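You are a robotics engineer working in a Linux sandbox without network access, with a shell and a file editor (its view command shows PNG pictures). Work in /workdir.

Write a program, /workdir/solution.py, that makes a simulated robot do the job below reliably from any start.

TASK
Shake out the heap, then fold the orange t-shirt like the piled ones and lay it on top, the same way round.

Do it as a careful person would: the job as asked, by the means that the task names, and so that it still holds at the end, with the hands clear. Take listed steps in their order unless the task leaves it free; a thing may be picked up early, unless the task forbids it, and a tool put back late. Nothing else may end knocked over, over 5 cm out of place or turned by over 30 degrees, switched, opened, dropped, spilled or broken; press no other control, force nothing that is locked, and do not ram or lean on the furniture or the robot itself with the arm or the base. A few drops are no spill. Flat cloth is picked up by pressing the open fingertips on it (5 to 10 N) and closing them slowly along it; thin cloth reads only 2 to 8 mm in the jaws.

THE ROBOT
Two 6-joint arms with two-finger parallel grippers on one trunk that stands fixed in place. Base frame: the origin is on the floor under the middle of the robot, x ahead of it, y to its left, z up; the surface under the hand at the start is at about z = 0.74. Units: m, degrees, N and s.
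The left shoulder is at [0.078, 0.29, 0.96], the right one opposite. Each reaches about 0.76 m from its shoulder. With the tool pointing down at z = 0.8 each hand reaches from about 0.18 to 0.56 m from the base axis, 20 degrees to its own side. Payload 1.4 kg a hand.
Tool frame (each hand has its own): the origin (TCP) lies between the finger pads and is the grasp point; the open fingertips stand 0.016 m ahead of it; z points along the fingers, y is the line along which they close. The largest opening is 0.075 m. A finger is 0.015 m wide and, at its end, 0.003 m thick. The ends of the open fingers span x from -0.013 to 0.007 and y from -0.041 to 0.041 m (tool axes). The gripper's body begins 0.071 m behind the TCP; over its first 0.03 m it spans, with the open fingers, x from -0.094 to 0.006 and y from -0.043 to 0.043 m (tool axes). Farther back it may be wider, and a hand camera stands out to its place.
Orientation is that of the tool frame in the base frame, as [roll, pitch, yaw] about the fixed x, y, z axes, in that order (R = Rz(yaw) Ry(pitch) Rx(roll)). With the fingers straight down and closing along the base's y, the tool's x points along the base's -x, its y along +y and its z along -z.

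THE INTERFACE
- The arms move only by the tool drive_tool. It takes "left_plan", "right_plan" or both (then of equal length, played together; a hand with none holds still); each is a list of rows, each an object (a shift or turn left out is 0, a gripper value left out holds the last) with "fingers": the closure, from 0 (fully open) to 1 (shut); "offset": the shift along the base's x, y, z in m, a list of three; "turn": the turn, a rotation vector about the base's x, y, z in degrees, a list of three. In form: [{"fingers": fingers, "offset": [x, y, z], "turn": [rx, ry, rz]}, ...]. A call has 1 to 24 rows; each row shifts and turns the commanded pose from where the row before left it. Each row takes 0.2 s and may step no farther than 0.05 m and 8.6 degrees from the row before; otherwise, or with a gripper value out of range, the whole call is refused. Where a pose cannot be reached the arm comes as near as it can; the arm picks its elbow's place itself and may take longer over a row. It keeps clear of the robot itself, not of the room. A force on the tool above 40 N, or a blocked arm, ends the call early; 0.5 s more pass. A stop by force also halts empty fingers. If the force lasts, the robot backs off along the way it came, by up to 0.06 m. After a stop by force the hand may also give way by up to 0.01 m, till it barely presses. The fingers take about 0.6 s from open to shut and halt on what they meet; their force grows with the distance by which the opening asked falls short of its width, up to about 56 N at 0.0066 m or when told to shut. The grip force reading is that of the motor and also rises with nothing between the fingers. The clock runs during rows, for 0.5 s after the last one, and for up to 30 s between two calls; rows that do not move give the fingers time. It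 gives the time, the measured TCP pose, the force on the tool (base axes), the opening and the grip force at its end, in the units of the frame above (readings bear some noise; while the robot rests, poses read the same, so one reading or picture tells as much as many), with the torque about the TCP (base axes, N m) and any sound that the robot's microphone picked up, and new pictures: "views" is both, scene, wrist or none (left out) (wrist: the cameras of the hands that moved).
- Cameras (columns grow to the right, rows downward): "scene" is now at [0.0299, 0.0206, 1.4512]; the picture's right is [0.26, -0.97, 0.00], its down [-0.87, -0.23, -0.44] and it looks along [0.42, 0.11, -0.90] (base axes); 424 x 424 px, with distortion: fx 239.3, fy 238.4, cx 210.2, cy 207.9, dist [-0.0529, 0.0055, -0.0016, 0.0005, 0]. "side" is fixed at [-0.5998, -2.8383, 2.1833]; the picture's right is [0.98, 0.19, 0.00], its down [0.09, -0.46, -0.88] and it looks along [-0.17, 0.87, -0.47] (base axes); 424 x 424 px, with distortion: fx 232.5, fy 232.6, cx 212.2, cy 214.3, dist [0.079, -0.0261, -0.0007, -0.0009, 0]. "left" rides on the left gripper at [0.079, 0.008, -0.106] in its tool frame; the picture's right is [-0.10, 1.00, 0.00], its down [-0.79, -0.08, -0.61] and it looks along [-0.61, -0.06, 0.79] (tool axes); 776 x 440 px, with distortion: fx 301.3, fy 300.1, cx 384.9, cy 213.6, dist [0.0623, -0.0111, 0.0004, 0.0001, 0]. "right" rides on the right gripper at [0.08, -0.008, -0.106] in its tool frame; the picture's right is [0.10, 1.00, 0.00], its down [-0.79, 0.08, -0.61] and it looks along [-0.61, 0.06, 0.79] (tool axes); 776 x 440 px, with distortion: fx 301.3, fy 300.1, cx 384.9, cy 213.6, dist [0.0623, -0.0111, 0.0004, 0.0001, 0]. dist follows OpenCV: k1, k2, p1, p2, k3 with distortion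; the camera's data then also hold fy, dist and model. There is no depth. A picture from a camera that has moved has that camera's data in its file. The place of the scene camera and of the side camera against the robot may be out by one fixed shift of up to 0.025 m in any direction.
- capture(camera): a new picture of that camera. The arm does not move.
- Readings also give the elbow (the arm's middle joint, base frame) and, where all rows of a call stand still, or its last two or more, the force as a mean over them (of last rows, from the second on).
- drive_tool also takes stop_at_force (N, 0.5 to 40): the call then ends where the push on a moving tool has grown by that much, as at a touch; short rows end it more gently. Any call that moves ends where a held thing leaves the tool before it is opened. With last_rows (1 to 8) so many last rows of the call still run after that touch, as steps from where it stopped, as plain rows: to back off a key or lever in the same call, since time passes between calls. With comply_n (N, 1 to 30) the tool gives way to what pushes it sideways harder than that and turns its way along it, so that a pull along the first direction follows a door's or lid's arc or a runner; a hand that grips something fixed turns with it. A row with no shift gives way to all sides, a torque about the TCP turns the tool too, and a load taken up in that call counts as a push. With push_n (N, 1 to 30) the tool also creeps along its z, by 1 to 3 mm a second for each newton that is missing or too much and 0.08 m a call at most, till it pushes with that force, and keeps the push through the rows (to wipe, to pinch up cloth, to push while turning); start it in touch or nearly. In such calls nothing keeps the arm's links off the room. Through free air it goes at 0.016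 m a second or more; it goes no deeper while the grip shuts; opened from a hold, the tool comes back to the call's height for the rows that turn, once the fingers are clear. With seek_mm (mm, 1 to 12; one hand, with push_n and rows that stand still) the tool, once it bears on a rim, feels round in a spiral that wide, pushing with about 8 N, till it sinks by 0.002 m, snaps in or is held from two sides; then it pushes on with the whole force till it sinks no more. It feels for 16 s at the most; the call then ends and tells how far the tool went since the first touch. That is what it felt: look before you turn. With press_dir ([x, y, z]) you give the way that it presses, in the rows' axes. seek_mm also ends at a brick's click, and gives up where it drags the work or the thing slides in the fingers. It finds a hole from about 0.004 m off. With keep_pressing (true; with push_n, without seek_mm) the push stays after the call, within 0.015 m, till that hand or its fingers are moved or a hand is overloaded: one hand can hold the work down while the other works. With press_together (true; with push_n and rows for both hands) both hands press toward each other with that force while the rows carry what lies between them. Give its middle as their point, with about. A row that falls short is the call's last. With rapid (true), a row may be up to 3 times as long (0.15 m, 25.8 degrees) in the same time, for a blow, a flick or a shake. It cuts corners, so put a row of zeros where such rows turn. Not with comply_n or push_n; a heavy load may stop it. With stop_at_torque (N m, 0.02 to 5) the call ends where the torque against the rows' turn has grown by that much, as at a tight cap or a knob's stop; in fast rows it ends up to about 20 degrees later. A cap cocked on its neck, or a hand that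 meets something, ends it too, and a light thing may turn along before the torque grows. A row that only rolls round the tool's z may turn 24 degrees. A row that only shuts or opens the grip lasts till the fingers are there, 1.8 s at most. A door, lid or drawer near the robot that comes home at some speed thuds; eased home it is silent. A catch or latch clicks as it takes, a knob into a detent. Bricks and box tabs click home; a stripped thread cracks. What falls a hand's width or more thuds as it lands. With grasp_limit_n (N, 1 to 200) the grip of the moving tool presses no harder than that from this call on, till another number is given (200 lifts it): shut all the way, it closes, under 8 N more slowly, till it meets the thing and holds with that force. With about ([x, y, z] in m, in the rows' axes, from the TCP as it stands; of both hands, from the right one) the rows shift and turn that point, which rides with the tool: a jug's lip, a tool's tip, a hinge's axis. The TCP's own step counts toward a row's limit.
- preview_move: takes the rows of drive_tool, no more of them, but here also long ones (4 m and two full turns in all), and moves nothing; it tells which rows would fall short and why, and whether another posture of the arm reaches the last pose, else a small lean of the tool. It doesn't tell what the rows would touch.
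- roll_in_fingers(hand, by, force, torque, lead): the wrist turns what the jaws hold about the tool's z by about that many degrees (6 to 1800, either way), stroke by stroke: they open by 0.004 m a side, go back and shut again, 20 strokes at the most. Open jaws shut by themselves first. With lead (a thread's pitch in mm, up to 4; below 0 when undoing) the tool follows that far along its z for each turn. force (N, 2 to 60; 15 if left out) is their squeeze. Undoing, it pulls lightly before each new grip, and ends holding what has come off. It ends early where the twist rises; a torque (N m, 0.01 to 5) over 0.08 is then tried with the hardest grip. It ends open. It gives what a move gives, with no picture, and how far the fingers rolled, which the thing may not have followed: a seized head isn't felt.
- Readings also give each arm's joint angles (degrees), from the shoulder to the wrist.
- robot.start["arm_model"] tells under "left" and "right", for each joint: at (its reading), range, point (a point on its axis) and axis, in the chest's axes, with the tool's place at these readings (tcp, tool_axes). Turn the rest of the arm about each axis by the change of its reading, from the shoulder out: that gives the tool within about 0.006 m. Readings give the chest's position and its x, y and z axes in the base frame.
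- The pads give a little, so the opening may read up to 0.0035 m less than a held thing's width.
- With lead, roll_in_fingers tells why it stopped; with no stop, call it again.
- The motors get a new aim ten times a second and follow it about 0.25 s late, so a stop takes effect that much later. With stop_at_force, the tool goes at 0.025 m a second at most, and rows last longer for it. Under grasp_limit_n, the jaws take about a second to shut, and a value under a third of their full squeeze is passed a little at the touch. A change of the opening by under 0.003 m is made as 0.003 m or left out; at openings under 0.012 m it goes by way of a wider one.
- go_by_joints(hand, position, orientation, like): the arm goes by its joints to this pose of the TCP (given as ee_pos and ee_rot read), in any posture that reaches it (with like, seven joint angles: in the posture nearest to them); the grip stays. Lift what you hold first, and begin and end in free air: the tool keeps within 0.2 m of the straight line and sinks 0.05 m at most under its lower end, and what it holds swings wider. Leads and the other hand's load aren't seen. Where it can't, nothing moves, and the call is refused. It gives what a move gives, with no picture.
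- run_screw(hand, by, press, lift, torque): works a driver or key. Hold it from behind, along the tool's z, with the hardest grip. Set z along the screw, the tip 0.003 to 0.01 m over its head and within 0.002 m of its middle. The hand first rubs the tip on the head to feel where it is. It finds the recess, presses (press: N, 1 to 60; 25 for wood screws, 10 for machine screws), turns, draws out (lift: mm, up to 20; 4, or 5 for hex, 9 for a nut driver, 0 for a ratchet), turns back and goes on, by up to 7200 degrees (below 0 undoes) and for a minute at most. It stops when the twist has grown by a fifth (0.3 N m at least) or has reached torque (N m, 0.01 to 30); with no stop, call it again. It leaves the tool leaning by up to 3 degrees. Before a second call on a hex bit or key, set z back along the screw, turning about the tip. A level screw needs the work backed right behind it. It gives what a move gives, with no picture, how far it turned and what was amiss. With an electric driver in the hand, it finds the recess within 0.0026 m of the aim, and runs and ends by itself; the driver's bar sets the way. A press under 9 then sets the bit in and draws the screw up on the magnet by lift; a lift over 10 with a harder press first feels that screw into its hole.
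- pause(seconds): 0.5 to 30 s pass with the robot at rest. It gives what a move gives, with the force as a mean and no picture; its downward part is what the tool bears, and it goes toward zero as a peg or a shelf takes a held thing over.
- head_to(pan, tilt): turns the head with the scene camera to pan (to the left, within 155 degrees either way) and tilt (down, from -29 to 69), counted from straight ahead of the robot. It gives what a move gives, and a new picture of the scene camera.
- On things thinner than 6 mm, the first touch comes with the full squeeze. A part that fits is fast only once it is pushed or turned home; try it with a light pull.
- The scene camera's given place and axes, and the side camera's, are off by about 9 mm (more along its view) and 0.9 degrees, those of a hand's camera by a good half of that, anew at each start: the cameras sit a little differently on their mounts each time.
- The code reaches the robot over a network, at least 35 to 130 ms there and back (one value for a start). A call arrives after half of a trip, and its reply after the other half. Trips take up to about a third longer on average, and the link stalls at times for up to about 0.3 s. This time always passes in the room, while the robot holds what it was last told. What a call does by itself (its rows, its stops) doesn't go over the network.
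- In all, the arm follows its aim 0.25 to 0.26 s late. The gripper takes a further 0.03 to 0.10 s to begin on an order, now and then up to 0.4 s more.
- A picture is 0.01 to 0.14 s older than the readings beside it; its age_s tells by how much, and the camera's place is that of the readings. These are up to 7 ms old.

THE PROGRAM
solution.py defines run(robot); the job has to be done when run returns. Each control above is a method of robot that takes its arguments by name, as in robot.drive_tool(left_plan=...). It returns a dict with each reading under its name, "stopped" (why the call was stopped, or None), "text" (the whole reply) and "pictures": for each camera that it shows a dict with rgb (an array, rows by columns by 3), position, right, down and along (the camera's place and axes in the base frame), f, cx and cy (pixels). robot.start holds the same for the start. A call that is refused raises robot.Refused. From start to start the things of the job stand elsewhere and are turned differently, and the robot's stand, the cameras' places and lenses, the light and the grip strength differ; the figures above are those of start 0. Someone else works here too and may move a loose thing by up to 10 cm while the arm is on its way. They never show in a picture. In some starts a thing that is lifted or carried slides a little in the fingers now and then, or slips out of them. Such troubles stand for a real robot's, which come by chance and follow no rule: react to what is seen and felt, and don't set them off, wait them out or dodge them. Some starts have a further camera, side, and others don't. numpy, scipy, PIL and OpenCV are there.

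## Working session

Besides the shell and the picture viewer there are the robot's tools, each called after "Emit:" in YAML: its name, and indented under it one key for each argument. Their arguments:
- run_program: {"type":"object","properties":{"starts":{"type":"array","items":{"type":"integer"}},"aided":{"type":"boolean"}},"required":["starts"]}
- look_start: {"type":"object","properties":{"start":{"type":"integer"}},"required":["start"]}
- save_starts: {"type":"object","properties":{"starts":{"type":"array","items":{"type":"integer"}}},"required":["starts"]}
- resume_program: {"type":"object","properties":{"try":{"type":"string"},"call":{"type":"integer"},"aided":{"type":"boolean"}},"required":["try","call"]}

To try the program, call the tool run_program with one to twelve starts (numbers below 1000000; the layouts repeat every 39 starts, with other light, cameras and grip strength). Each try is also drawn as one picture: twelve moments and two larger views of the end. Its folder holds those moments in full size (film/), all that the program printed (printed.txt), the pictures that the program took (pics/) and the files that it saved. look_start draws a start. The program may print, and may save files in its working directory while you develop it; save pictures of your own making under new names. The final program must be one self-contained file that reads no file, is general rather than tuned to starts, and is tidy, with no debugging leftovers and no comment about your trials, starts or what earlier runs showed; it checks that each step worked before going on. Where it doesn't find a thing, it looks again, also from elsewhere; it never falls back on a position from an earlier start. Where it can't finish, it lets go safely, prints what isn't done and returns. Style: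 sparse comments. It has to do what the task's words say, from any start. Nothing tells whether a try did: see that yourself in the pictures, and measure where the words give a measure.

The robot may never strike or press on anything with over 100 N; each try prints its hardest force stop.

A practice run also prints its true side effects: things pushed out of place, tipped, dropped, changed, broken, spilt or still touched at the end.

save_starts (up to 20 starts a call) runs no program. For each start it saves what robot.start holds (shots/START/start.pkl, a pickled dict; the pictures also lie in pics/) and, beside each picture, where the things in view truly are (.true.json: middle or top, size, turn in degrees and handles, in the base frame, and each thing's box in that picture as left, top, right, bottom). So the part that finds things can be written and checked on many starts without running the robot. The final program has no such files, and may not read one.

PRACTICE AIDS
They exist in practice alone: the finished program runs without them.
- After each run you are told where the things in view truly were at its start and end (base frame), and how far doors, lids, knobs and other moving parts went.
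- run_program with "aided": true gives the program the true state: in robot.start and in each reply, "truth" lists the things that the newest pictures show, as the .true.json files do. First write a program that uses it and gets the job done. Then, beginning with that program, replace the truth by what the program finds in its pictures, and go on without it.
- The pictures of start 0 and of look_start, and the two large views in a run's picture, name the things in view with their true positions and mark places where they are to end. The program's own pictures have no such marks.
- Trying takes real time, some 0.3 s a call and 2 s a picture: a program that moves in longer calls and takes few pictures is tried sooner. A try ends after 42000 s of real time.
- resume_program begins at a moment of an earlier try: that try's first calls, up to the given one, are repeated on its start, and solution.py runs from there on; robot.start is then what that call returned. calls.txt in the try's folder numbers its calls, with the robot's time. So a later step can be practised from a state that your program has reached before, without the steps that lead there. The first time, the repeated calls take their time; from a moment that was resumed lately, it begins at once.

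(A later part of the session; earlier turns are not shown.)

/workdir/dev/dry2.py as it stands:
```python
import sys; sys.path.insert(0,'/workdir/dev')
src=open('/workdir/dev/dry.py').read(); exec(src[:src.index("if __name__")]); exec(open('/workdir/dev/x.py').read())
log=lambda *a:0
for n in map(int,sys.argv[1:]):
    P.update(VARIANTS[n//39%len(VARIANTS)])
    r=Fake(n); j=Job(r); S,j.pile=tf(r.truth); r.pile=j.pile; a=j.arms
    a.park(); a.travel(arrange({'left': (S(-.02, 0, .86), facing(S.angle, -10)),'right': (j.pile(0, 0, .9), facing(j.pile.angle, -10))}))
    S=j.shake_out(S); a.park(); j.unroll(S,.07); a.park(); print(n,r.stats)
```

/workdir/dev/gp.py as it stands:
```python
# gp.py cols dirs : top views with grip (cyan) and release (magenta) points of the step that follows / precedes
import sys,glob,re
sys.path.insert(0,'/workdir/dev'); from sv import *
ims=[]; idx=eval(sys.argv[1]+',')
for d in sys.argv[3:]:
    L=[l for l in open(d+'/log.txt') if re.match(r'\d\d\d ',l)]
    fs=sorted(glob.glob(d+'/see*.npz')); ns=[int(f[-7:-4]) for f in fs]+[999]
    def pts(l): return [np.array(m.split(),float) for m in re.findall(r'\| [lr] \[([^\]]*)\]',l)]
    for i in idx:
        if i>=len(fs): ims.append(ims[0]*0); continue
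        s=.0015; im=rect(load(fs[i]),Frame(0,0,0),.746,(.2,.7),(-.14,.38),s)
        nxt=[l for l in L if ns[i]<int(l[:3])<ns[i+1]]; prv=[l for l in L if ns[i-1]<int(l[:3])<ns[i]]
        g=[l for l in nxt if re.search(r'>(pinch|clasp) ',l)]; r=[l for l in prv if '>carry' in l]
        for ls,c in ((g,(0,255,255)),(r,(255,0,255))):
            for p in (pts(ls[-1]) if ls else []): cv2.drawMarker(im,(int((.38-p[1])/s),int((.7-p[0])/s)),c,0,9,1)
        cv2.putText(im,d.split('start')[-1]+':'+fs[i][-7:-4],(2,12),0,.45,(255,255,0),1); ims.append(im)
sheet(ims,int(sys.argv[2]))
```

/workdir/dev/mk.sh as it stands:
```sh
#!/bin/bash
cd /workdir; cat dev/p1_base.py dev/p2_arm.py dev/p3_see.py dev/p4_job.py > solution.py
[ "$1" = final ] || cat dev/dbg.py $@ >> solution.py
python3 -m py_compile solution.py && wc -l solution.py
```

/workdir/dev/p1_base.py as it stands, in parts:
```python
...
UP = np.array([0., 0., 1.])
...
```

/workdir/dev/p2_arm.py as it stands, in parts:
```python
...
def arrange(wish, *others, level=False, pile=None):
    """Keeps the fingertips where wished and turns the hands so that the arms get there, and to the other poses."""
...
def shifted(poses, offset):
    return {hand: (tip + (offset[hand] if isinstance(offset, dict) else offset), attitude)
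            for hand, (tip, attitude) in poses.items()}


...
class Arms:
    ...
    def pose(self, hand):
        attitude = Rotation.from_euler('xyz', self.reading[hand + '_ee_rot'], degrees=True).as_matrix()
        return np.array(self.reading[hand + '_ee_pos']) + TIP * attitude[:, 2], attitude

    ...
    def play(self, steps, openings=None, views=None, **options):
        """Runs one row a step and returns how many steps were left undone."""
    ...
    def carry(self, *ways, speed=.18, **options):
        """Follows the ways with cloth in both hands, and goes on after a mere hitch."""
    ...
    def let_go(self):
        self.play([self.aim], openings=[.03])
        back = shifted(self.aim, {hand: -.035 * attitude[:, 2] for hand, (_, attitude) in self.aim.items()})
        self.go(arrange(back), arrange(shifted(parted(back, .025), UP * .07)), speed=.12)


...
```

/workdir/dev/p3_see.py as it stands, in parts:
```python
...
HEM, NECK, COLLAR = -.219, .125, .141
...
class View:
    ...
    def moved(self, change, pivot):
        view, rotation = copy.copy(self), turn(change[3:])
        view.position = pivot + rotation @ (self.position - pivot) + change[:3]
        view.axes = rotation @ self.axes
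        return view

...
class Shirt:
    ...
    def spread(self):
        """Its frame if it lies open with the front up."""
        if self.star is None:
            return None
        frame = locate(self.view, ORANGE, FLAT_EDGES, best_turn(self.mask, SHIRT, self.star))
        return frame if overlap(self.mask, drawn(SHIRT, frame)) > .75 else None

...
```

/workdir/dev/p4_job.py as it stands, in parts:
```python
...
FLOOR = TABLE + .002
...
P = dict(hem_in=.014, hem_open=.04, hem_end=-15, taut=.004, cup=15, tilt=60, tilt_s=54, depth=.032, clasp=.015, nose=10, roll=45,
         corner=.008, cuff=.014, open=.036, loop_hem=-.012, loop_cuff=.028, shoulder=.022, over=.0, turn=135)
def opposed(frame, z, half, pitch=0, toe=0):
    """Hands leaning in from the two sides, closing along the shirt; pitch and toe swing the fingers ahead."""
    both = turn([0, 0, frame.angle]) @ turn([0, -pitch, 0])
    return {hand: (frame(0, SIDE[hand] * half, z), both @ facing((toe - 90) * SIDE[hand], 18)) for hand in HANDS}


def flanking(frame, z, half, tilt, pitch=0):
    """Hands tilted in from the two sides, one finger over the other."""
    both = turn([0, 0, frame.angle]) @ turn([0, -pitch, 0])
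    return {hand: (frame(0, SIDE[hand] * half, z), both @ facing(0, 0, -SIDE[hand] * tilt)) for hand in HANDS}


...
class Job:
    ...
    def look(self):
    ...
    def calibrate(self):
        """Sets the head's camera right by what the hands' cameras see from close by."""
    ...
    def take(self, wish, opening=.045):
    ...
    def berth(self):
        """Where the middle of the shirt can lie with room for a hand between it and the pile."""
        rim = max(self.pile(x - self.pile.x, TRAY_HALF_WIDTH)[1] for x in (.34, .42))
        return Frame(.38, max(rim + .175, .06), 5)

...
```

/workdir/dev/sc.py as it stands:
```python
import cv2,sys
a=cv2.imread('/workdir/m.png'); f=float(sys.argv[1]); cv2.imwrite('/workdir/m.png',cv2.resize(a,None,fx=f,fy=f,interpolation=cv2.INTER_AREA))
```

View /workdir/m.png

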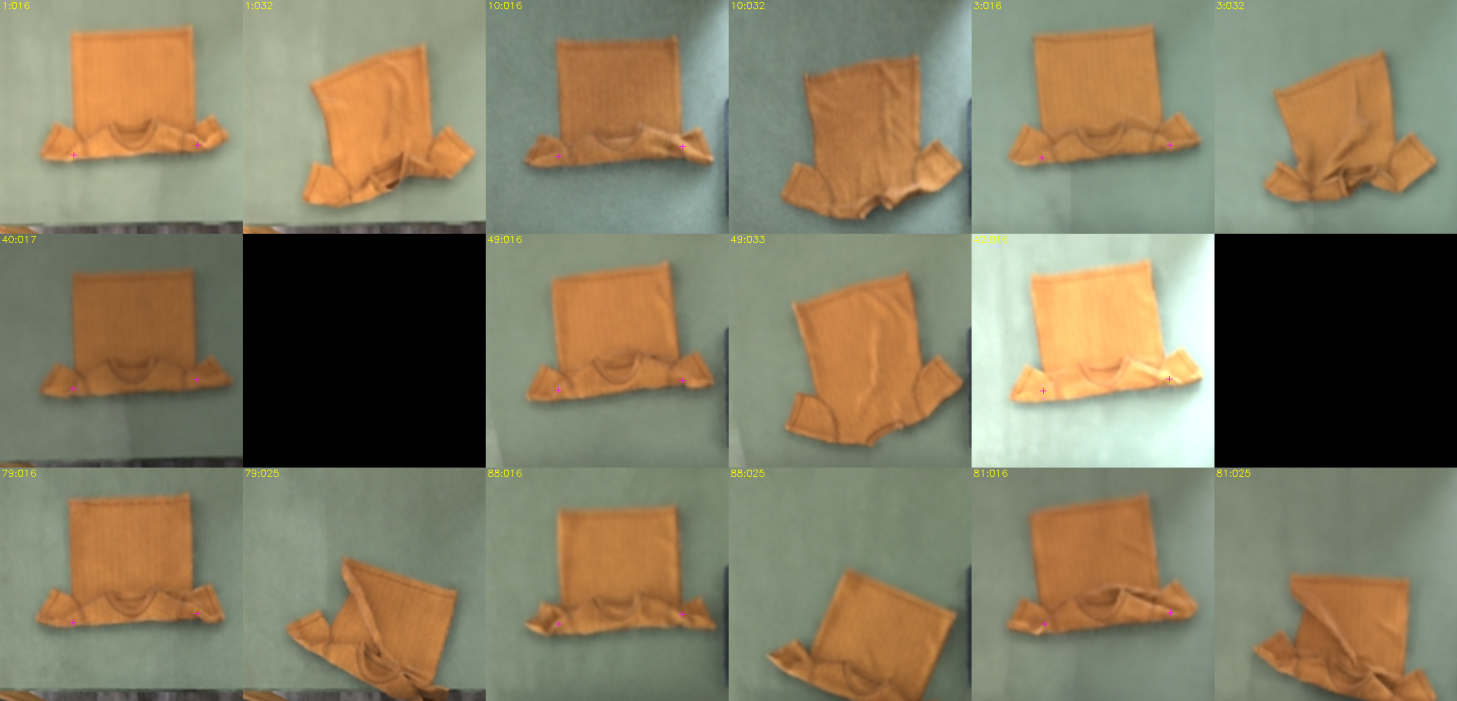

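```bash
cd /workdir; for f in p4_old p4_hang p4_023; do echo == $f; grep -A1 -E '^\s*def ' dev/$f.py | grep -E 'def |"""' | paste - - | cut -c1-200; done; for i in 1 2 3 4 5 6 7 8 9 10 11 12 13; do echo "e$i: $(grep -E '^\s*def |^#' dev/e$i.py | tr '\n' ' ' | cut -c1-200)"; done; ls -d runs/* | sed 's/runs.//' | awk -F_ '{a[$1]=a[$1]" "$2} END{for(k in a) print k, a[k]}' | sort | sed 's/start//g'
```

```text
== p4_old
def abreast(frame, z, half, lean):	    """Hands side by side, closing across the shirt."""
def opposed(frame, z, pitch=0, twist=0):	    """Hands at the shirt's two sides, closing along it."""
def in_line(frame, z, half, leans, tilts=(0, 0)):	    """The right hand ahead of the left one, closing across the shirt."""
def laying(place, half):	    """The way over the pile: to the right, which lays one side down, and back over it."""
def berth(pile):	    """The nearest place for the tray at which both hands can work over it."""
    def __init__(self, robot):	    def view(self, reading):
    def see(self, scene):	    def look(self):
    def calibrate(self):	        """Sets the head's camera right by what the hands' cameras see from close by."""
    def carry(self, *wishes, **options):	    def take(self, wish, opening=.045):
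    def shake_out(self, shirt):	        """Lifts the shirt by its hem, shakes it and draws it out flat on the table."""
    def halve(self, shirt, pile):	        """Lifts the shirt at its waist and lays it down doubled, the chest on top."""
    def push_tray(self, goal):	        """Slides the tray sideways to the goal with the open fingertips of the right hand."""
        def pushed(distance, z):	    def stack(self, shirt, fold):
        """Lifts the doubled shirt along one side and lays it on the pile so that both sides go under."""	    def do(self):
def run(robot):	
== p4_hang
def opposed(frame, z, half=.11, pitch=0, twist=0):	    """Hands at the shirt's two sides, closing along it."""
def in_line(frame, z, leans, stretch=0.):	    """The left hand at the shoulder and the right one at the hem, closing across the shirt."""
def flanking(frame, z, half, tilt):	    """Hands tilted in from the two sides, one finger over the other."""
    def __init__(self, robot):	    def view(self, reading):
    def see(self, scene):	    def look(self):
    def calibrate(self):	        """Sets the head's camera right by what the hands' cameras see from close by."""
    def carry(self, *wishes, **options):	    def take(self, wish, opening=.045):
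    def narrow(self, shirt):	        """Lifts the shirt along one side, shakes it and lays it down so that both sides go under."""
        def over(across, height, taper=0):	    def halve(self, strip, half):
        """Lifts the strip at its waist and lays it down doubled, the chest on top."""	    def shake_out(self, shirt):
        """Lifts the shirt by its hem, shakes it and lays it face down with the collar toward the robot."""	    def fold_side(self, back, side, cuff):
        """Lays one side over the back by its sleeve and its hem."""	        def over(hands, share):
    def fold_over(self, back, half):	        """Carries the shoulders over on to the hem."""
    def stack(self, packet, half):	        """Takes the folded shirt by its two side edges and sets it on the pile."""
    def do(self):	def run(robot):
== p4_023
def opposed(frame, z, half, lean, pitch=0):	    """Hands leaning in from the two sides, closing along the shirt; pitch swings the fingers ahead."""
def flanking(frame, z, half, tilt, pitch=0):	    """Hands tilted in from the two sides, one finger over the other."""
def arch(start, end):	    """Poses on a flat arch from one to the other."""
def reaching(hand, tip):	    """The attitude in which that hand most easily gets to a place on the table."""
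    def __init__(self, robot):	    def view(self, reading):
    def see(self, scene):	    def look(self):
    def calibrate(self):	        """Sets the head's camera right by what the hands' cameras see from close by."""
    def carry(self, *wishes, **options):	    def take(self, wish, opening=.045):
    def shake_out(self, shirt):	        """Lifts the shirt by its hem, shakes it and lays it face down with the collar toward the robot."""
        def holding(frame, height, pitch):	    def fold_side(self, back, side, cuff, hem):
        """Lays one side over the back, the left hand at its hem and the right one at its sleeve."""	    def fold_over(self, back, half):
        """Carries the shoulders over on to the hem."""	    def stack(self, packet, half):
        """Takes the folded shirt by its two side edges and sets it on the pile."""	    def do(self):
def run(robot):	
e1: def run(robot): 
e2: def run(robot):     def rec(tag): 
e3: def run(robot):     def both(x,z,fwd,lean=27,head=85): return {h:(np.array([x,y0+SIDE[h]*half,z]),rv([0,-fwd,0])@facing(-head*SIDE[h],lean)) for h in HANDS} 
e4: def V(*a): return np.array(a,float) def side(b,ang,P):     def hang(x,z,a,fl,fr): def shoulders(b,ang,P):     def both(x,z,fwd,lean=30,head=65): return {h:(V(x,.03+SIDE[h]*.133,z),rv([0,-fwd,0])@facin
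e5: def side(b,ang,P):     def hang(x,z,a,fl,fr): def line(b,ang,P,hemhead):     def both(y,z,ll,lr): return {'left':(V(.595,y,z),facing(0,ll)),'right':(V(.275,y,z),rv([0,-lr,0])@facing(hemhead,25 if hemh
e6: def run(robot): 
e7: def phase1(b,ang,P,u,turn,zt,back,y0=.12):     def both(y,z,ll,lr): return {'left':(V(.595,y,z),facing(0,ll)),'right':(V(.277,y,z),rv([0,-lr,0])@facing(0,5,15))} def pile(b): def phase2(b,T,pc,pa,open
e8: def phase1(b,ang,P,u,first,turn,zt,end,A=8):     def both(d,z): return {'left':(at(H+ax*.329+lf*d,z),facing(A,25)),'right':(at(H+ax*.011+lf*d,z),facing(A,15))} def phase2(b,p,A,pc,pa,opening,lean):   
e9: def phase1(b,ang,P,u,first,turn,zt,end,A=8):     def both(d,z): return {'left':(at(H+ax*.329+lf*d,z),facing(A,25)),'right':(at(H+ax*.011+lf*d,z),facing(A,15))} def grip(c,A,half,beta,ll=35,lr=25): def
e10: def mid(c,A,half,beta=0,tw=0): def J1(b,ang,P,m,A,half,v): def line(c,A,tl,tr,ll,lr,d=.066): def J2(b,neck,A,pc,pa,turn,end):     def w(u,z,tl,lr): return line(at(pc+lf*u,top+z),pa,tl,10,25,lr) def ru
e11: def mid(c,A,half,beta=0,tw=0): def release(b): def J1(b,ang,P,m,A,half,v): def pair(c,A,half,ll=20,lr=20): def S1(b,ang,P,m,A,half,v):     def w(d,z): return pair(at(m+ax*(h0+d),z),A,half,35,-5) def p
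e12: def mid(c,A,half,beta=0,tw=0): def release(b): def J1(b,ang,P,m,A,half,v): def pair(c,A,half,ll=20,lr=20): def Hem(b,ang,P,hem,A,half,v):     def w(d,z,l): return pair(at(hem+ax*d,TABLE+z),A,half,l,l)
e13: def mid(c,A,half,beta=0,tw=0): def release(b): def J1(b,ang,P,m,A,half,v): def pair(c,A,half,ll=20,lr=20): def line(c,A,tl,tr,ll,lr,d=.066): def keep(b,tag): def visit(b,tag,way,press=False,level=True
002  1
003  0
004  0
005  0
006  0 1 17 5
007  0
008  0 39 78
009  0 39 78
010  0 1
011  0 117 39 78
012  0 117 39 78
013  0 39 4 43 78 82
014  19 4 43 58 82 97
015  136 19 44 5 58 83 97
016  19 44 5 58 83 97
017  10 15 19 3 4 5 7 9
018  1 14 19 4 5 8
019  14 19 44 5 53 58 79 86
020  122 125 136 19 44 47 5 58 8 83 86 97
021  19 4 43 58 8 86
022  0 5 53 58 82 85 86 97
023  0 12 14 19 43 44 47 52
024  0 19 43 44 5 51 53 8
025  0
026  0 14 19 4 5 8
027  1 10 11 2 3 6 7 9
028  1 10 2 3 40 41 42 49 7 9
029  1 10 40 46 49 7 79 85 88
030  1 10 3 40 42 49 79 81 88
034  1 10 3 40 42 49 79 81 88
```

```bash
cd /workdir; sed -n '/def shake_out/,$p' dev/p4_hang.py | cut -c1-170
```

```text
    def shake_out(self, shirt):
        """Lifts the shirt by its hem, shakes it and lays it face down with the collar toward the robot."""
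        grip, place = shirt.moved(HEM + .028), Frame(.38, max(.02, self.pile.y + .36), 0)
        held = self.take(opposed(grip, FLOOR), opening=.036)
        self.carry(shifted(held, UP * .08 + shirt.axes[0] * .01), opposed(grip.moved(.12), 1, pitch=20),
                   opposed(place.moved(-.06), 1.13, pitch=30), speed=.2)
        high = arrange(opposed(place.moved(-.06), 1.15, pitch=30))
        low = shifted(high, -UP * .045)
        self.arms.play([high, low] * 3 + [low] * 2, rapid=True)
        self.carry(opposed(place.moved(-.14), 1.1, pitch=30), speed=.12)
        self.carry(*[opposed(place.moved(along), TABLE + height, pitch=pitch) for along, height, pitch in (
            (-.125, .32, 30), (-.05, .25, 25), (.06, .15, 15), (.15, .07, 5), (.2, .016, -15))], speed=.15)
        self.arms.let_go()
        return place

    def fold_side(self, back, side, cuff):
        """Lays one side over the back by its sleeve and its hem."""
        ends = [(vec(.197, side * P['hem_at']), vec(.197, side * P['hem_to'])),
                (cuff, vec(cuff[0], side * (.166 - max(abs(cuff[1]), .175))))]

        def over(hands, share):
            rise, roll = np.sin(np.pi * share), turn(back.axes[0] * side * P['roll'] * share)
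            return {hand: (back(*(a + (b - a) * (1 - np.cos(np.pi * share)) / 2),
                                FLOOR + .018 * share + .4 * abs(b - a)[1] * rise), roll @ facing(back.angle, lean))
                    for hand, (a, b), lean in zip(hands, ends, (25, 0))}

        hands = min((HANDS, HANDS[::-1]), key=lambda order: compromise(over(order, 0), True, self.pile)[1])
        held = self.take(over(hands, 0), opening=.04)
        self.carry(shifted(held, UP * .015), *[over(hands, share) for share in (.25, .5, .75, 1)], speed=.1)
        self.arms.let_go()

    def fold_over(self, back, half):
        """Carries the shoulders over on to the hem."""
        grip, half = back.moved(-P['shoulder']), half - .022
        held = self.take(opposed(grip, FLOOR + .003, half))
        half += .003
        radius = (P['shoulder'] + P['over']) / 2
        self.carry(shifted(held, UP * .02), *[
            opposed(grip.moved(radius * (1 - np.cos(np.pi * share))),
                    FLOOR + .025 * share + .8 * radius * np.sin(np.pi * share), half, P['pitch'] * share)
            for share in (.17, .33, .5, .67, .83, 1)], speed=.12)
        self.arms.let_go()
        return back.moved(.13)

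    def stack(self, packet, half):
        """Takes the folded shirt by its two side edges and sets it on the pile."""
        arms, along = self.arms, P['clasp']
        grip, place = packet.moved(along), self.pile.moved(along)
        poses = arrange(flanking(grip, FLOOR, half + .012, P['tilt']), pile=self.pile)
        arms.travel(arrange(shifted(parted(poses, .02), UP * .12), pile=self.pile))
        if not arms.clasp(poses, .05, P['depth']):
            raise Failed('the fingers got no hold of the folded shirt')
        half += .012 - P['depth']
        self.carry(flanking(grip, .8, half + .004, P['tilt']), flanking(grip, .9, half + .004, 50), speed=.1)
        self.carry(*[flanking(grip.toward(place, share), .9, half + .004, 50) for share in (.25, .5, .75, 1)], speed=.15)
        self.carry(flanking(place, .85, half + .004, 50), flanking(place, PILE_TOP + .008, half + .004, 50), speed=.06)
        arms.unclasp()

    def do(self):
        self.look()
        self.calibrate()
        if P['classic']:
            self.shake_out(self.shirt.spread())
            self.look()
            back = self.shirt.face_down()
            for side in (-1, 1):
                self.fold_side(back, side, self.shirt.cuff(back, side))
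                self.look()
            strip, length, half = self.shirt.box(back.angle, TABLE + .015)
            place = self.fold_over(strip.moved(COLLAR - length), min(half, .085))
        else:
            place = self.narrow(self.shirt.spread())
            self.look()
            strip, length, half = self.shirt.box(place.angle, TABLE + .015)
            place = self.halve(strip.moved(length - COLLAR), half)
        self.look()
        packet, length, half = self.shirt.box(place.angle, TABLE + .025)
        self.stack(packet, half)
        self.arms.park()


def run(robot):
    Job(robot).do()
```

```bash
cd /workdir; python3 dev/gp.py 2 5 runs/028_start{1,10,2,3,7,9,40,41,42,49} runs/027_start{1,10,11,2,3}; python3 dev/sc.py .7
```

```text
(no output)
```

View /workdir/m.png

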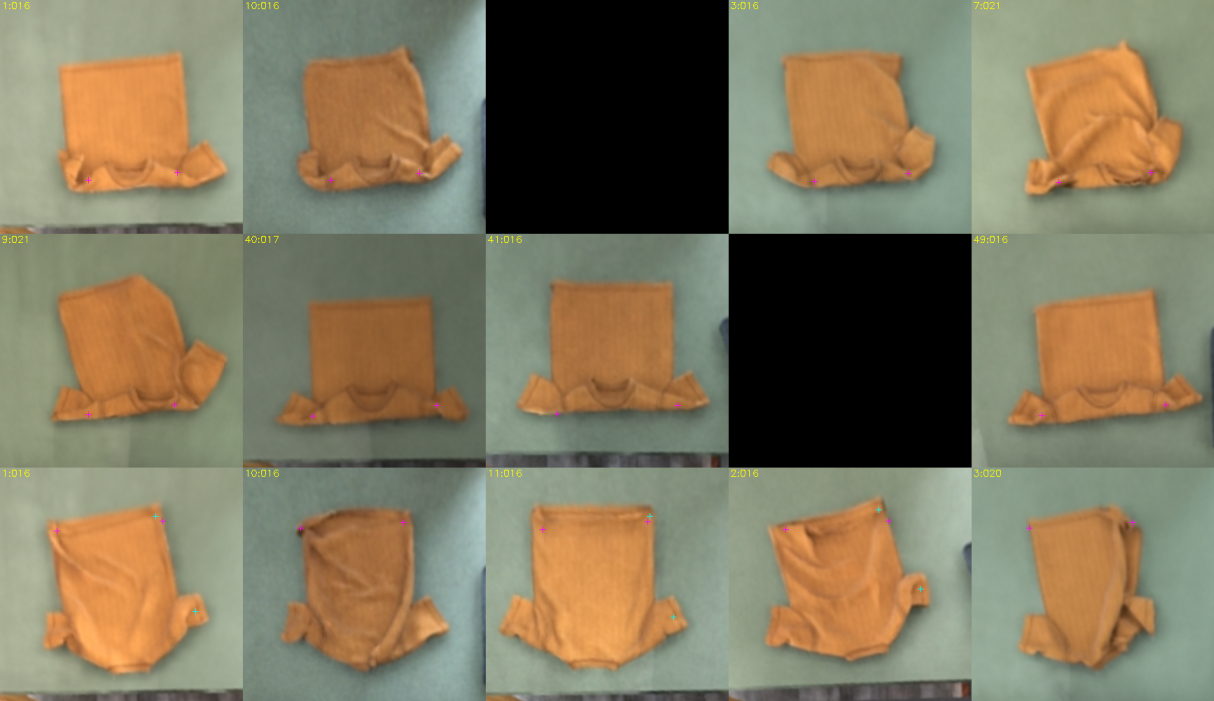

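```bash
cd /workdir; cp dev/x.py dev/x_wide.py; cat > dev/x.py <<'E'
VARIANTS = [dict(toe0=0, half=.128, hem_in=.016, hem_open=.04, toe1=15), dict(toe0=90, half=.125, hem_in=.014, hem_open=.04, toe1=75), dict(toe0=-45, half=.123, hem_in=.013, hem_open=.045, toe1=-30)]
def shake_out(self, shirt):
    grip, place = shirt.moved(HEM + P['hem_in']), self.berth().moved(.01, .05)
    wish = opposed(grip, FLOOR, P['half'], 0, P['toe0']) if P['toe0'] < 60 else flanking(grip, FLOOR, P['half'], 0, -5)
    held = self.take(wish, opening=P['hem_open'])
    half = np.linalg.norm(self.arms.pose('left')[0] - self.arms.pose('right')[0]) / 2 + P['taut']
    def holding(frame, height, pitch):
        if P['toe0'] > 60: return flanking(frame, FLOOR + height, half, 15, pitch + 25)
        return opposed(frame, FLOOR + height, half, pitch, P['toe1'])
    self.carry(shifted(held, UP * .08 + shirt.axes[0] * .01), holding(grip.moved(.12), .26, 20),
               holding(place.moved(-.06), .4, 30), speed=.2)
    high = arrange(holding(place.moved(-.06), .42, 30))
    low = shifted(high, -UP * .045)
    self.arms.play([high, low] * 3 + [low] * 2, rapid=True)
    self.carry(holding(place.moved(-.14), .37, 20), speed=.12, views='scene')
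    self.carry(*[holding(place.moved(along), height, pitch) for along, height, pitch in (
        (-.13, .33, 20), (-.055, .26, 15), (.06, .155, 10), (.15, .07, 0), (.2, .014, P['hem_end']))], speed=.15)
    self.arms.let_go()
    return place
Job.shake_out = shake_out
def do(self):
    self.look(); self.calibrate(); place = self.shake_out(self.shirt.spread()); self.look()
Job.do = do
def closeup(spy): pass
E
sed -i 's/; j.unroll(S,.07); a.park()//' dev/dry2.py; python3 dev/dry2.py 1 10 3 2 40 49 42 41 79 88 81 80
```

```text
1 {}
10 {}
3 {}
2 {}
40 {}
49 {}
42 {'shake_out:5>take': {'trunkr': -3}}
41 {}
79 {}
88 {'shake_out:5>take': {'trunkl': -23}, 'shake_out:10>carry': {'trunkl': -14}}
81 {}
80 {}
```

```bash
cd /workdir; dev/mk.sh dev/x.py
```

```text
877 solution.py
```

Emit:
run_program:
  starts: [1,10,3,2,40,49,42,41,79,81,80]
  aided: true

```text
start 1: the program ran to its end; ended at 38 s after 20 calls; force stops 0; side effects: none; picture: runs/035_start1/film.png
truly, at the start (base frame, m): orange baby t-shirt middle [0.498, 0.038, 0.742], its own corners (two of the hem, then the upper outer ends) [[0.31, 0.165, 0.742], [0.321, -0.104, 0.744], [0.594, -0.167, 0.743], [0.576, 0.251, 0.743]], the middle of its top edge [0.658, 0.045, 0.742], 100% lying open; folded teal t-shirt middle [0.431, -0.394, 0.794], turned -63.0 degrees; folded blue t-shirt middle [0.433, -0.39, 0.774], turned -63.0 degrees; folded cream t-shirt middle [0.432, -0.393, 0.754], turned -64.0 degrees; clothes tray middle [0.432, -0.393, 0.746], turned -63.0 degrees
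truly, at the end (base frame, m): orange baby t-shirt middle [0.492, 0.041, 0.742], its own corners (two of the hem, then the upper outer ends) [[0.315, 0.16, 0.742], [0.322, -0.104, 0.742], [0.594, -0.162, 0.743], [0.564, 0.256, 0.743]], the middle of its top edge [0.652, 0.052, 0.742], 100% lying open; folded teal t-shirt middle [0.431, -0.394, 0.794], turned -63.0 degrees; folded blue t-shirt middle [0.433, -0.39, 0.774], turned -63.0 degrees; folded cream t-shirt middle [0.432, -0.393, 0.754], turned -64.0 degrees; clothes tray middle [0.432, -0.393, 0.746], turned -63.0 degrees; cake tray middle [0.595, -0.375, 0.576], turned -90.0 degrees
FAILED the fingers got no hold of the shirt

start 10: the program ran to its end; ended at 43 s after 23 calls; force stops 0; side effects: none; picture: runs/035_start10/film.png
truly, at the start (base frame, m): orange baby t-shirt middle [0.402, 0.195, 0.742], its own corners (two of the hem, then the upper outer ends) [[0.199, 0.295, 0.742], [0.248, 0.03, 0.744], [0.526, 0.005, 0.743], [0.451, 0.416, 0.743]], the middle of its top edge [0.561, 0.224, 0.742], 100% lying open; folded teal t-shirt middle [0.368, -0.249, 0.794], turned -89.0 degrees; folded blue t-shirt middle [0.373, -0.247, 0.774], turned -89.0 degrees; folded cream t-shirt middle [0.369, -0.251, 0.754], turned -90.0 degrees; clothes tray middle [0.369, -0.248, 0.746], turned -89.0 degrees
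truly, at the end (base frame, m): orange baby t-shirt middle [0.39, 0.201, 0.743], its own corners (two of the hem, then the upper outer ends) [[0.194, 0.299, 0.75], [0.234, 0.052, 0.743], [0.515, 0.01, 0.743], [0.426, 0.417, 0.742]], the middle of its top edge [0.545, 0.23, 0.742], 99% lying open; folded teal t-shirt middle [0.368, -0.249, 0.794], turned -89.0 degrees; folded blue t-shirt middle [0.373, -0.247, 0.774], turned -89.0 degrees; folded cream t-shirt middle [0.369, -0.251, 0.754], turned -90.0 degrees; clothes tray middle [0.369, -0.248, 0.746], turned -89.0 degrees
FAILED the fingers got no hold of the shirt

start 3: the program ran to its end; ended at 43 s after 23 calls; force stops 0; side effects: none; picture: runs/035_start3/film.png
truly, at the start (base frame, m): orange baby t-shirt middle [0.411, 0.136, 0.742], its own corners (two of the hem, then the upper outer ends) [[0.251, 0.295, 0.742], [0.212, 0.029, 0.744], [0.468, -0.084, 0.743], [0.528, 0.33, 0.743]], the middle of its top edge [0.571, 0.112, 0.742], 100% lying open; folded teal t-shirt middle [0.327, -0.293, 0.794], turned -93.0 degrees; folded blue t-shirt middle [0.33, -0.294, 0.774], turned -92.0 degrees; folded cream t-shirt middle [0.327, -0.298, 0.754], turned -93.0 degrees; clothes tray middle [0.328, -0.293, 0.746], turned -93.0 degrees
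truly, at the end (base frame, m): orange baby t-shirt middle [0.38, 0.125, 0.743], its own corners (two of the hem, then the upper outer ends) [[0.228, 0.286, 0.742], [0.194, 0.029, 0.745], [0.415, -0.097, 0.742], [0.511, 0.31, 0.743]], the middle of its top edge [0.534, 0.09, 0.742], 100% lying open; folded teal t-shirt middle [0.327, -0.293, 0.794], turned -93.0 degrees; clothes tray middle [0.328, -0.293, 0.746], turned -93.0 degrees
FAILED the fingers got no hold of the shirt

start 2: the program ran to its end; ended at 45 s after 20 calls; force stops 0; side effects: none; picture: runs/035_start2/film.png
truly, at the start (base frame, m): orange baby t-shirt middle [0.505, 0.198, 0.742], its own corners (two of the hem, then the upper outer ends) [[0.307, 0.31, 0.742], [0.341, 0.043, 0.744], [0.617, 0.002, 0.743], [0.566, 0.417, 0.743]], the middle of its top edge [0.664, 0.218, 0.742], 100% lying open; folded teal t-shirt middle [0.42, -0.262, 0.794], turned -70.0 degrees; folded blue t-shirt middle [0.422, -0.254, 0.774], turned -70.0 degrees; folded cream t-shirt middle [0.421, -0.258, 0.754], turned -71.0 degrees; clothes tray middle [0.42, -0.261, 0.746], turned -71.0 degrees
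truly, at the end (base frame, m): orange baby t-shirt middle [0.487, 0.206, 0.743], its own corners (two of the hem, then the upper outer ends) [[0.299, 0.301, 0.752], [0.327, 0.048, 0.745], [0.607, 0.014, 0.743], [0.537, 0.426, 0.743]], the middle of its top edge [0.644, 0.232, 0.742], 100% lying open; folded teal t-shirt middle [0.42, -0.262, 0.794], turned -70.0 degrees; folded blue t-shirt middle [0.422, -0.254, 0.774], turned -70.0 degrees; folded cream t-shirt middle [0.421, -0.258, 0.754], turned -71.0 degrees; clothes tray middle [0.42, -0.261, 0.746], turned -71.0 degrees
FAILED the fingers got no hold of the shirt

start 40: the program ran to its end; ended at 41 s after 16 calls; force stops 0; side effects: none; picture: runs/035_start40/film.png
truly, at the start (base frame, m): orange baby t-shirt middle [0.498, 0.038, 0.742], its own corners (two of the hem, then the upper outer ends) [[0.31, 0.165, 0.742], [0.321, -0.104, 0.744], [0.594, -0.167, 0.743], [0.576, 0.251, 0.743]], the middle of its top edge [0.658, 0.045, 0.742], 100% lying open; folded teal t-shirt middle [0.431, -0.394, 0.794], turned -63.0 degrees; folded blue t-shirt middle [0.433, -0.39, 0.774], turned -63.0 degrees; folded cream t-shirt middle [0.432, -0.393, 0.754], turned -64.0 degrees; clothes tray middle [0.432, -0.393, 0.746], turned -63.0 degrees
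truly, at the end (base frame, m): orange baby t-shirt middle [0.45, 0.134, 0.747], its own corners (two of the hem, then the upper outer ends) [[0.558, 0.252, 0.75], [0.571, 0.007, 0.757], [0.374, -0.048, 0.741], [0.357, 0.294, 0.75]], the middle of its top edge [0.292, 0.136, 0.749], 83% lying open; folded teal t-shirt middle [0.431, -0.394, 0.794], turned -63.0 degrees; folded blue t-shirt middle [0.433, -0.39, 0.774], turned -63.0 degrees; folded cream t-shirt middle [0.432, -0.393, 0.754], turned -64.0 degrees; clothes tray middle [0.432, -0.393, 0.746], turned -63.0 degrees

start 49: the program ran to its end; ended at 38 s after 16 calls; force stops 0; side effects: none; picture: runs/035_start49/film.png
truly, at the start (base frame, m): orange baby t-shirt middle [0.402, 0.195, 0.742], its own corners (two of the hem, then the upper outer ends) [[0.199, 0.295, 0.742], [0.248, 0.03, 0.744], [0.526, 0.005, 0.743], [0.451, 0.416, 0.743]], the middle of its top edge [0.561, 0.224, 0.742], 100% lying open; folded teal t-shirt middle [0.368, -0.249, 0.794], turned -89.0 degrees; folded blue t-shirt middle [0.373, -0.247, 0.774], turned -89.0 degrees; folded cream t-shirt middle [0.369, -0.251, 0.754], turned -90.0 degrees; clothes tray middle [0.369, -0.248, 0.746], turned -89.0 degrees
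truly, at the end (base frame, m): orange baby t-shirt middle [0.474, 0.132, 0.747], its own corners (two of the hem, then the upper outer ends) [[0.567, 0.242, 0.761], [0.585, 0.009, 0.759], [0.409, -0.06, 0.742], [0.389, 0.264, 0.78]], the middle of its top edge [0.322, 0.134, 0.756], 78% lying open; folded teal t-shirt middle [0.368, -0.249, 0.794], turned -89.0 degrees; folded blue t-shirt middle [0.373, -0.247, 0.774], turned -89.0 degrees; folded cream t-shirt middle [0.369, -0.251, 0.754], turned -90.0 degrees; clothes tray middle [0.369, -0.248, 0.746], turned -89.0 degrees

start 42: the program ran to its end; ended at 29 s after 17 calls; force stops 0; side effects: none; picture: runs/035_start42/film.png
truly, at the start (base frame, m): orange baby t-shirt middle [0.411, 0.136, 0.742], its own corners (two of the hem, then the upper outer ends) [[0.251, 0.295, 0.742], [0.212, 0.029, 0.744], [0.468, -0.084, 0.743], [0.528, 0.33, 0.743]], the middle of its top edge [0.571, 0.112, 0.742], 100% lying open; folded teal t-shirt middle [0.327, -0.293, 0.794], turned -93.0 degrees; folded blue t-shirt middle [0.33, -0.294, 0.774], turned -92.0 degrees; folded cream t-shirt middle [0.327, -0.298, 0.754], turned -93.0 degrees; clothes tray middle [0.328, -0.293, 0.746], turned -93.0 degrees
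truly, at the end (base frame, m): orange baby t-shirt middle [0.407, 0.133, 0.742], its own corners (two of the hem, then the upper outer ends) [[0.241, 0.287, 0.742], [0.212, 0.021, 0.744], [0.468, -0.083, 0.741], [0.518, 0.331, 0.743]], the middle of its top edge [0.567, 0.115, 0.742], 100% lying open; folded teal t-shirt middle [0.327, -0.293, 0.794], turned -93.0 degrees; folded blue t-shirt middle [0.33, -0.294, 0.774], turned -92.0 degrees; folded cream t-shirt middle [0.327, -0.298, 0.754], turned -93.0 degrees; clothes tray middle [0.328, -0.293, 0.746], turned -93.0 degrees
!! 7 shake_out>take>pinch>press ["right hand out of reach, approached as far as the arm can: row 4 (row 4: the arm would meet the robot's body; short by 0.004 m and 0.0 degrees)"]
!! 11 shake_out>take>pinch>press ["right hand out of reach, approached as far as the arm can: row 4 (row 4: the arm would meet the robot's body; short by 0.014 m and 1.0 degrees)"]
!! 15 shake_out>take>pinch>press ["right hand out of reach, approached as far as the arm can: row 3 (row 3: the arm would meet the robot's body; short by 0.005 m and 0.0 degrees)"]
FAILED the fingers got no hold of the shirt

start 41: the program ran to its end; ended at 41 s after 22 calls; force stops 0; side effects: baby tee is still touched; picture: runs/035_start41/film.png
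truly, at the start (base frame, m): orange baby t-shirt middle [0.505, 0.198, 0.742], its own corners (two of the hem, then the upper outer ends) [[0.307, 0.31, 0.742], [0.341, 0.043, 0.744], [0.617, 0.002, 0.743], [0.566, 0.417, 0.743]], the middle of its top edge [0.664, 0.218, 0.742], 100% lying open; folded teal t-shirt middle [0.42, -0.262, 0.794], turned -70.0 degrees; folded blue t-shirt middle [0.422, -0.254, 0.774], turned -70.0 degrees; folded cream t-shirt middle [0.421, -0.258, 0.754], turned -71.0 degrees; clothes tray middle [0.42, -0.261, 0.746], turned -71.0 degrees
truly, at the end (base frame, m): orange baby t-shirt middle [0.489, 0.207, 0.75], its own corners (two of the hem, then the upper outer ends) [[0.316, 0.298, 0.811], [0.319, 0.069, 0.745], [0.593, 0.009, 0.743], [0.544, 0.419, 0.743]], the middle of its top edge [0.648, 0.224, 0.742], 99% lying open; folded blue t-shirt middle [0.422, -0.254, 0.774], turned -70.0 degrees; folded teal t-shirt middle [0.42, -0.262, 0.794], turned -70.0 degrees; folded cream t-shirt middle [0.421, -0.258, 0.754], turned -71.0 degrees; clothes tray middle [0.42, -0.261, 0.746], turned -71.0 degrees
!! 22 shake_out>carry>carry ['stopped in row 3 (right hand): the held thing left the tool; the commanded pose is now the measured one']
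FAILED the shirt slipped out of the fingers

start 79: the program ran to its end; ended at 24 s after 9 calls; force stops 0; side effects: baby tee is still touched; picture: runs/035_start79/film.png
truly, at the start (base frame, m): orange baby t-shirt middle [0.498, 0.038, 0.742], its own corners (two of the hem, then the upper outer ends) [[0.31, 0.165, 0.742], [0.321, -0.104, 0.744], [0.594, -0.167, 0.743], [0.576, 0.251, 0.743]], the middle of its top edge [0.658, 0.045, 0.742], 100% lying open; folded teal t-shirt middle [0.431, -0.394, 0.794], turned -63.0 degrees; folded blue t-shirt middle [0.433, -0.39, 0.774], turned -63.0 degrees; folded cream t-shirt middle [0.432, -0.393, 0.754], turned -64.0 degrees; clothes tray middle [0.432, -0.393, 0.746], turned -63.0 degrees
truly, at the end (base frame, m): orange baby t-shirt middle [0.324, -0.005, 0.922], its own corners (two of the hem, then the upper outer ends) [[0.24, -0.02, 0.912], [0.325, -0.007, 1.134], [0.285, 0.013, 0.885], [0.379, 0.07, 0.741]], the middle of its top edge [0.297, -0.099, 0.815], 17% lying open
FAILED the shirt slipped out of the fingers

start 81: the program ran to its end; ended at 43 s after 17 calls; force stops 0; side effects: none; picture: runs/035_start81/film.png
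truly, at the start (base frame, m): orange baby t-shirt middle [0.412, 0.135, 0.742], its own corners (two of the hem, then the upper outer ends) [[0.251, 0.295, 0.742], [0.212, 0.029, 0.744], [0.468, -0.084, 0.743], [0.528, 0.33, 0.743]], the middle of its top edge [0.571, 0.112, 0.742], 100% lying open; folded teal t-shirt middle [0.327, -0.293, 0.794], turned -93.0 degrees; folded blue t-shirt middle [0.33, -0.294, 0.774], turned -92.0 degrees; folded cream t-shirt middle [0.327, -0.298, 0.754], turned -93.0 degrees; clothes tray middle [0.328, -0.293, 0.746], turned -93.0 degrees
truly, at the end (base frame, m): orange baby t-shirt middle [0.446, 0.098, 0.745], its own corners (two of the hem, then the upper outer ends) [[0.588, 0.257, 0.752], [0.574, 0.012, 0.754], [0.36, -0.044, 0.751], [0.323, 0.264, 0.744]], the middle of its top edge [0.291, 0.064, 0.744], 88% lying open; folded teal t-shirt middle [0.327, -0.293, 0.794], turned -93.0 degrees; folded blue t-shirt middle [0.33, -0.294, 0.774], turned -92.0 degrees; folded cream t-shirt middle [0.327, -0.298, 0.754], turned -93.0 degrees; clothes tray middle [0.328, -0.293, 0.746], turned -93.0 degrees

start 80: the program ran to its end; ended at 40 s after 16 calls; force stops 0; side effects: none; picture: runs/035_start80/film.png
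truly, at the start (base frame, m): orange baby t-shirt middle [0.505, 0.198, 0.742], its own corners (two of the hem, then the upper outer ends) [[0.307, 0.31, 0.742], [0.341, 0.043, 0.744], [0.617, 0.002, 0.743], [0.566, 0.417, 0.743]], the middle of its top edge [0.664, 0.218, 0.742], 100% lying open; folded teal t-shirt middle [0.42, -0.262, 0.794], turned -70.0 degrees; folded blue t-shirt middle [0.422, -0.254, 0.774], turned -70.0 degrees; folded cream t-shirt middle [0.421, -0.258, 0.754], turned -71.0 degrees; clothes tray middle [0.42, -0.261, 0.746], turned -71.0 degrees
truly, at the end (base frame, m): orange baby t-shirt middle [0.45, 0.114, 0.745], its own corners (two of the hem, then the upper outer ends) [[0.56, 0.24, 0.757], [0.577, 0.023, 0.762], [0.375, -0.078, 0.745], [0.341, 0.29, 0.746]], the middle of its top edge [0.294, 0.094, 0.748], 86% lying open; folded teal t-shirt middle [0.42, -0.262, 0.794], turned -70.0 degrees
```

```bash
cd /workdir; python3 dev/gp.py 2 4 runs/035_start{40,49,81,80}; for s in 1 10 2 41 40 49 80; do echo $s; grep -E 'pinch ' runs/035_start$s/log.txt | grep -E 'g0\.00' | cut -c1-170; done; grep -E 'see:' runs/035_start{1,10,2,41}/log.txt | cut -c1-260
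```

```text
1
008 shake_out>take>pinch         t=19/64 | l [0.328 0.152 0.744] e[15 -5 10] F[-1  1  8] g0.0000 | r [ 0.334 -0.109  0.74 ] e[6 4 9] F[0 0 7] g0.0000
013 shake_out>take>pinch         t=27/156 | l [0.329 0.154 0.743] e[16 -4 10] F[-1  2  7] g0.0015 | r [ 0.334 -0.11   0.74 ] e[6 4 9] F[-2 -1  6] g0.0000
018 shake_out>take>pinch         t=35/218 | l [0.329 0.154 0.744] e[16 -4 10] F[0 2 9] g0.0019 | r [ 0.334 -0.11   0.74 ] e[6 3 9] F[0 0 6] g0.0000
10
009 shake_out>take>pinch         t=20/100 | l [0.215 0.29  0.747] e[-4  3  8] F[ 0 -1  8] g0.0036 | r [0.261 0.037 0.745] e[12 12 19] F[-2 -4 10] g0.0000
015 shake_out>take>pinch         t=30/218 | l [0.216 0.289 0.747] e[-3  3  8] F[ 1 -2  6] g0.0022 | r [0.26  0.035 0.745] e[11 10 19] F[-1 -4 10] g0.0000
021 shake_out>take>pinch         t=39/306 | l [0.217 0.289 0.746] e[-2  3  7] F[1 0 8] g0.0042 | r [0.262 0.037 0.745] e[13 12 19] F[ 1 -2  8] g0.0000
2
008 shake_out>take>pinch         t=20/113 | l [0.334 0.292 0.745] e[14 -1 10] F[-2  0  8] g0.0023 | r [0.365 0.031 0.743] e[ 4  5 21] F[ 0 -2 10] g0.0000
013 shake_out>take>pinch         t=29/221 | l [0.336 0.293 0.746] e[15  1 10] F[-1  0  7] g0.0027 | r [0.364 0.031 0.743] e[ 3  5 21] F[-2 -2  9] g0.0000
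018 shake_out>take>pinch         t=42/367 | l [0.335 0.293 0.746] e[14  0 10] F[0 0 8] g0.0027 | r [0.364 0.033 0.743] e[ 3  7 21] F[-3 -4  8] g0.0000
41
009 shake_out>take>pinch         t=20/127 | l [0.336 0.29  0.739] e[ 4 -4  9] F[ 0 -1  6] g0.0057 | r [0.364 0.05  0.746] e[ 3 11 23] F[-2 -2  6] g0.0000
015 shake_out>take>pinch         t=29/255 | l [0.336 0.292 0.739] e[ 3 -3  9] F[0 0 6] g0.0032 | r [0.364 0.051 0.746] e[ 4 12 23] F[-4 -4  6] g0.0000
021 shake_out>take>pinch         t=39/349 | l [0.336 0.291 0.739] e[ 4 -4  9] F[0 0 6] g0.0048 | r [0.364 0.052 0.746] e[ 4 13 23] F[-2 -1  5] g0.0015
40
008 shake_out>take>pinch         t=20/96 | l [0.321 0.14  0.742] e[ 4 -8  9] F[-2  2  6] g0.0019 | r [ 0.336 -0.1    0.742] e[ 4 10 10] F[-1  0  5] g0.0019
49
008 shake_out>take>pinch         t=18/111 | l [0.218 0.28  0.744] e[ 4 -7  6] F[0 0 9] g0.0020 | r [0.259 0.048 0.745] e[ 3 14 17] F[0 1 7] g0.0023
80
008 shake_out>take>pinch         t=20/93 | l [0.337 0.293 0.745] e[18 -2 11] F[-2  0 10] g0.0024 | r [0.364 0.059 0.745] e[15 17 22] F[-1 -1  6] g0.0024
runs/035_start1/log.txt:    see: pile (0.449 -0.425 28.3) area 0.1060 spread (0.539 0.020 3.7) ov 0.975 hem [-0.22, -0.221, -0.22] | pile err [  2. -36.] 1.3 neck [121.  17.] open 1.00 top 0.749 hem [[-219.0, 160.0], [-225.0, -110.0]]
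runs/035_start1/log.txt:    see: pile (0.451 -0.423 28.3) area 0.1060 spread (0.541 0.022 3.7) ov 0.975 hem [-0.22, -0.221, -0.22] | pile err [  4. -35.] 1.3 neck [119.  16.] open 1.00 top 0.749 hem [[-221.0, 158.0], [-227.0, -112.0]]
runs/035_start1/log.txt:    see: pile (0.440 -0.402 28.0) area 0.1029 spread (0.534 0.035 3.3) ov 0.976 hem [-0.219, -0.219, -0.218] | pile err [  5. -11.] 1.0 neck [124.   3.] open 1.00 top 0.749 hem [[-216.0, 143.0], [-221.0, -126.0]]
runs/035_start10/log.txt:    see: pile (0.376 -0.242 1.0) area 0.0946 spread (0.452 0.198 10.3) ov 0.898 hem [-0.216, -0.216, -0.216] | pile err [8. 7.] 0.0 neck [112.   6.] open 1.00 top 0.749 hem [[-232.0, 140.0], [-231.0, -129.0]]
runs/035_start10/log.txt:    see: pile (0.366 -0.236 1.0) area 0.0946 spread (0.442 0.204 10.3) ov 0.898 hem [-0.216, -0.216, -0.216] | pile err [-2. 13.] 0.0 neck [121.  -2.] open 1.00 top 0.749 hem [[-223.0, 133.0], [-222.0, -137.0]]
runs/035_start10/log.txt:    see: pile (0.360 -0.250 1.3) area 0.1015 spread (0.435 0.203 10.0) ov 0.967 hem [-0.218, -0.217, -0.218] | pile err [-8. -0.] 0.3 neck [128.  -1.] open 1.00 top 0.749 hem [[-216.0, 132.0], [-214.0, -138.0]]
runs/035_start2/log.txt:    see: pile (0.425 -0.270 21.2) area 0.1077 spread (0.543 0.206 7.6) ov 0.965 hem [-0.22, -0.221, -0.221] | pile err [  2. -10.] 1.2 neck [122.  -5.] open 1.00 top 0.749 hem [[-220.0, 134.0], [-221.0, -135.0]]
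runs/035_start2/log.txt:    see: pile (0.435 -0.284 21.2) area 0.1077 spread (0.553 0.192 7.6) ov 0.965 hem [-0.22, -0.221, -0.221] | pile err [  7. -26.] 1.2 neck [114.  11.] open 1.00 top 0.749 hem [[-228.0, 149.0], [-230.0, -120.0]]
runs/035_start2/log.txt:    see: pile (0.448 -0.271 23.2) area 0.1026 spread (0.551 0.198 9.2) ov 0.974 hem [-0.219, -0.218, -0.219] | pile err [ 23. -18.] 3.2 neck [114.   2.] open 1.00 top 0.749 hem [[-223.0, 150.0], [-232.0, -119.0]]
runs/035_start41/log.txt:    see: pile (0.435 -0.274 20.4) area 0.1047 spread (0.559 0.195 7.4) ov 0.976 hem [-0.22, -0.22, -0.221] | pile err [ 10. -16.] 0.4 neck [107.   9.] open 1.00 top 0.749 hem [[-236.0, 146.0], [-236.0, -123.0]]
runs/035_start41/log.txt:    see: pile (0.433 -0.282 20.4) area 0.1047 spread (0.557 0.187 7.4) ov 0.976 hem [-0.22, -0.22, -0.221] | pile err [  6. -23.] 0.4 neck [110.  17.] open 1.00 top 0.749 hem [[-233.0, 154.0], [-233.0, -115.0]]
runs/035_start41/log.txt:    see: pile (0.424 -0.267 19.9) area 0.1019 spread (0.552 0.194 6.7) ov 0.969 hem [-0.218, -0.219, -0.219] | pile err [ 2. -6.] -0.1 neck [114.  11.] open 1.00 top 0.749 hem [[-230.0, 144.0], [-227.0, -125.0]]
```

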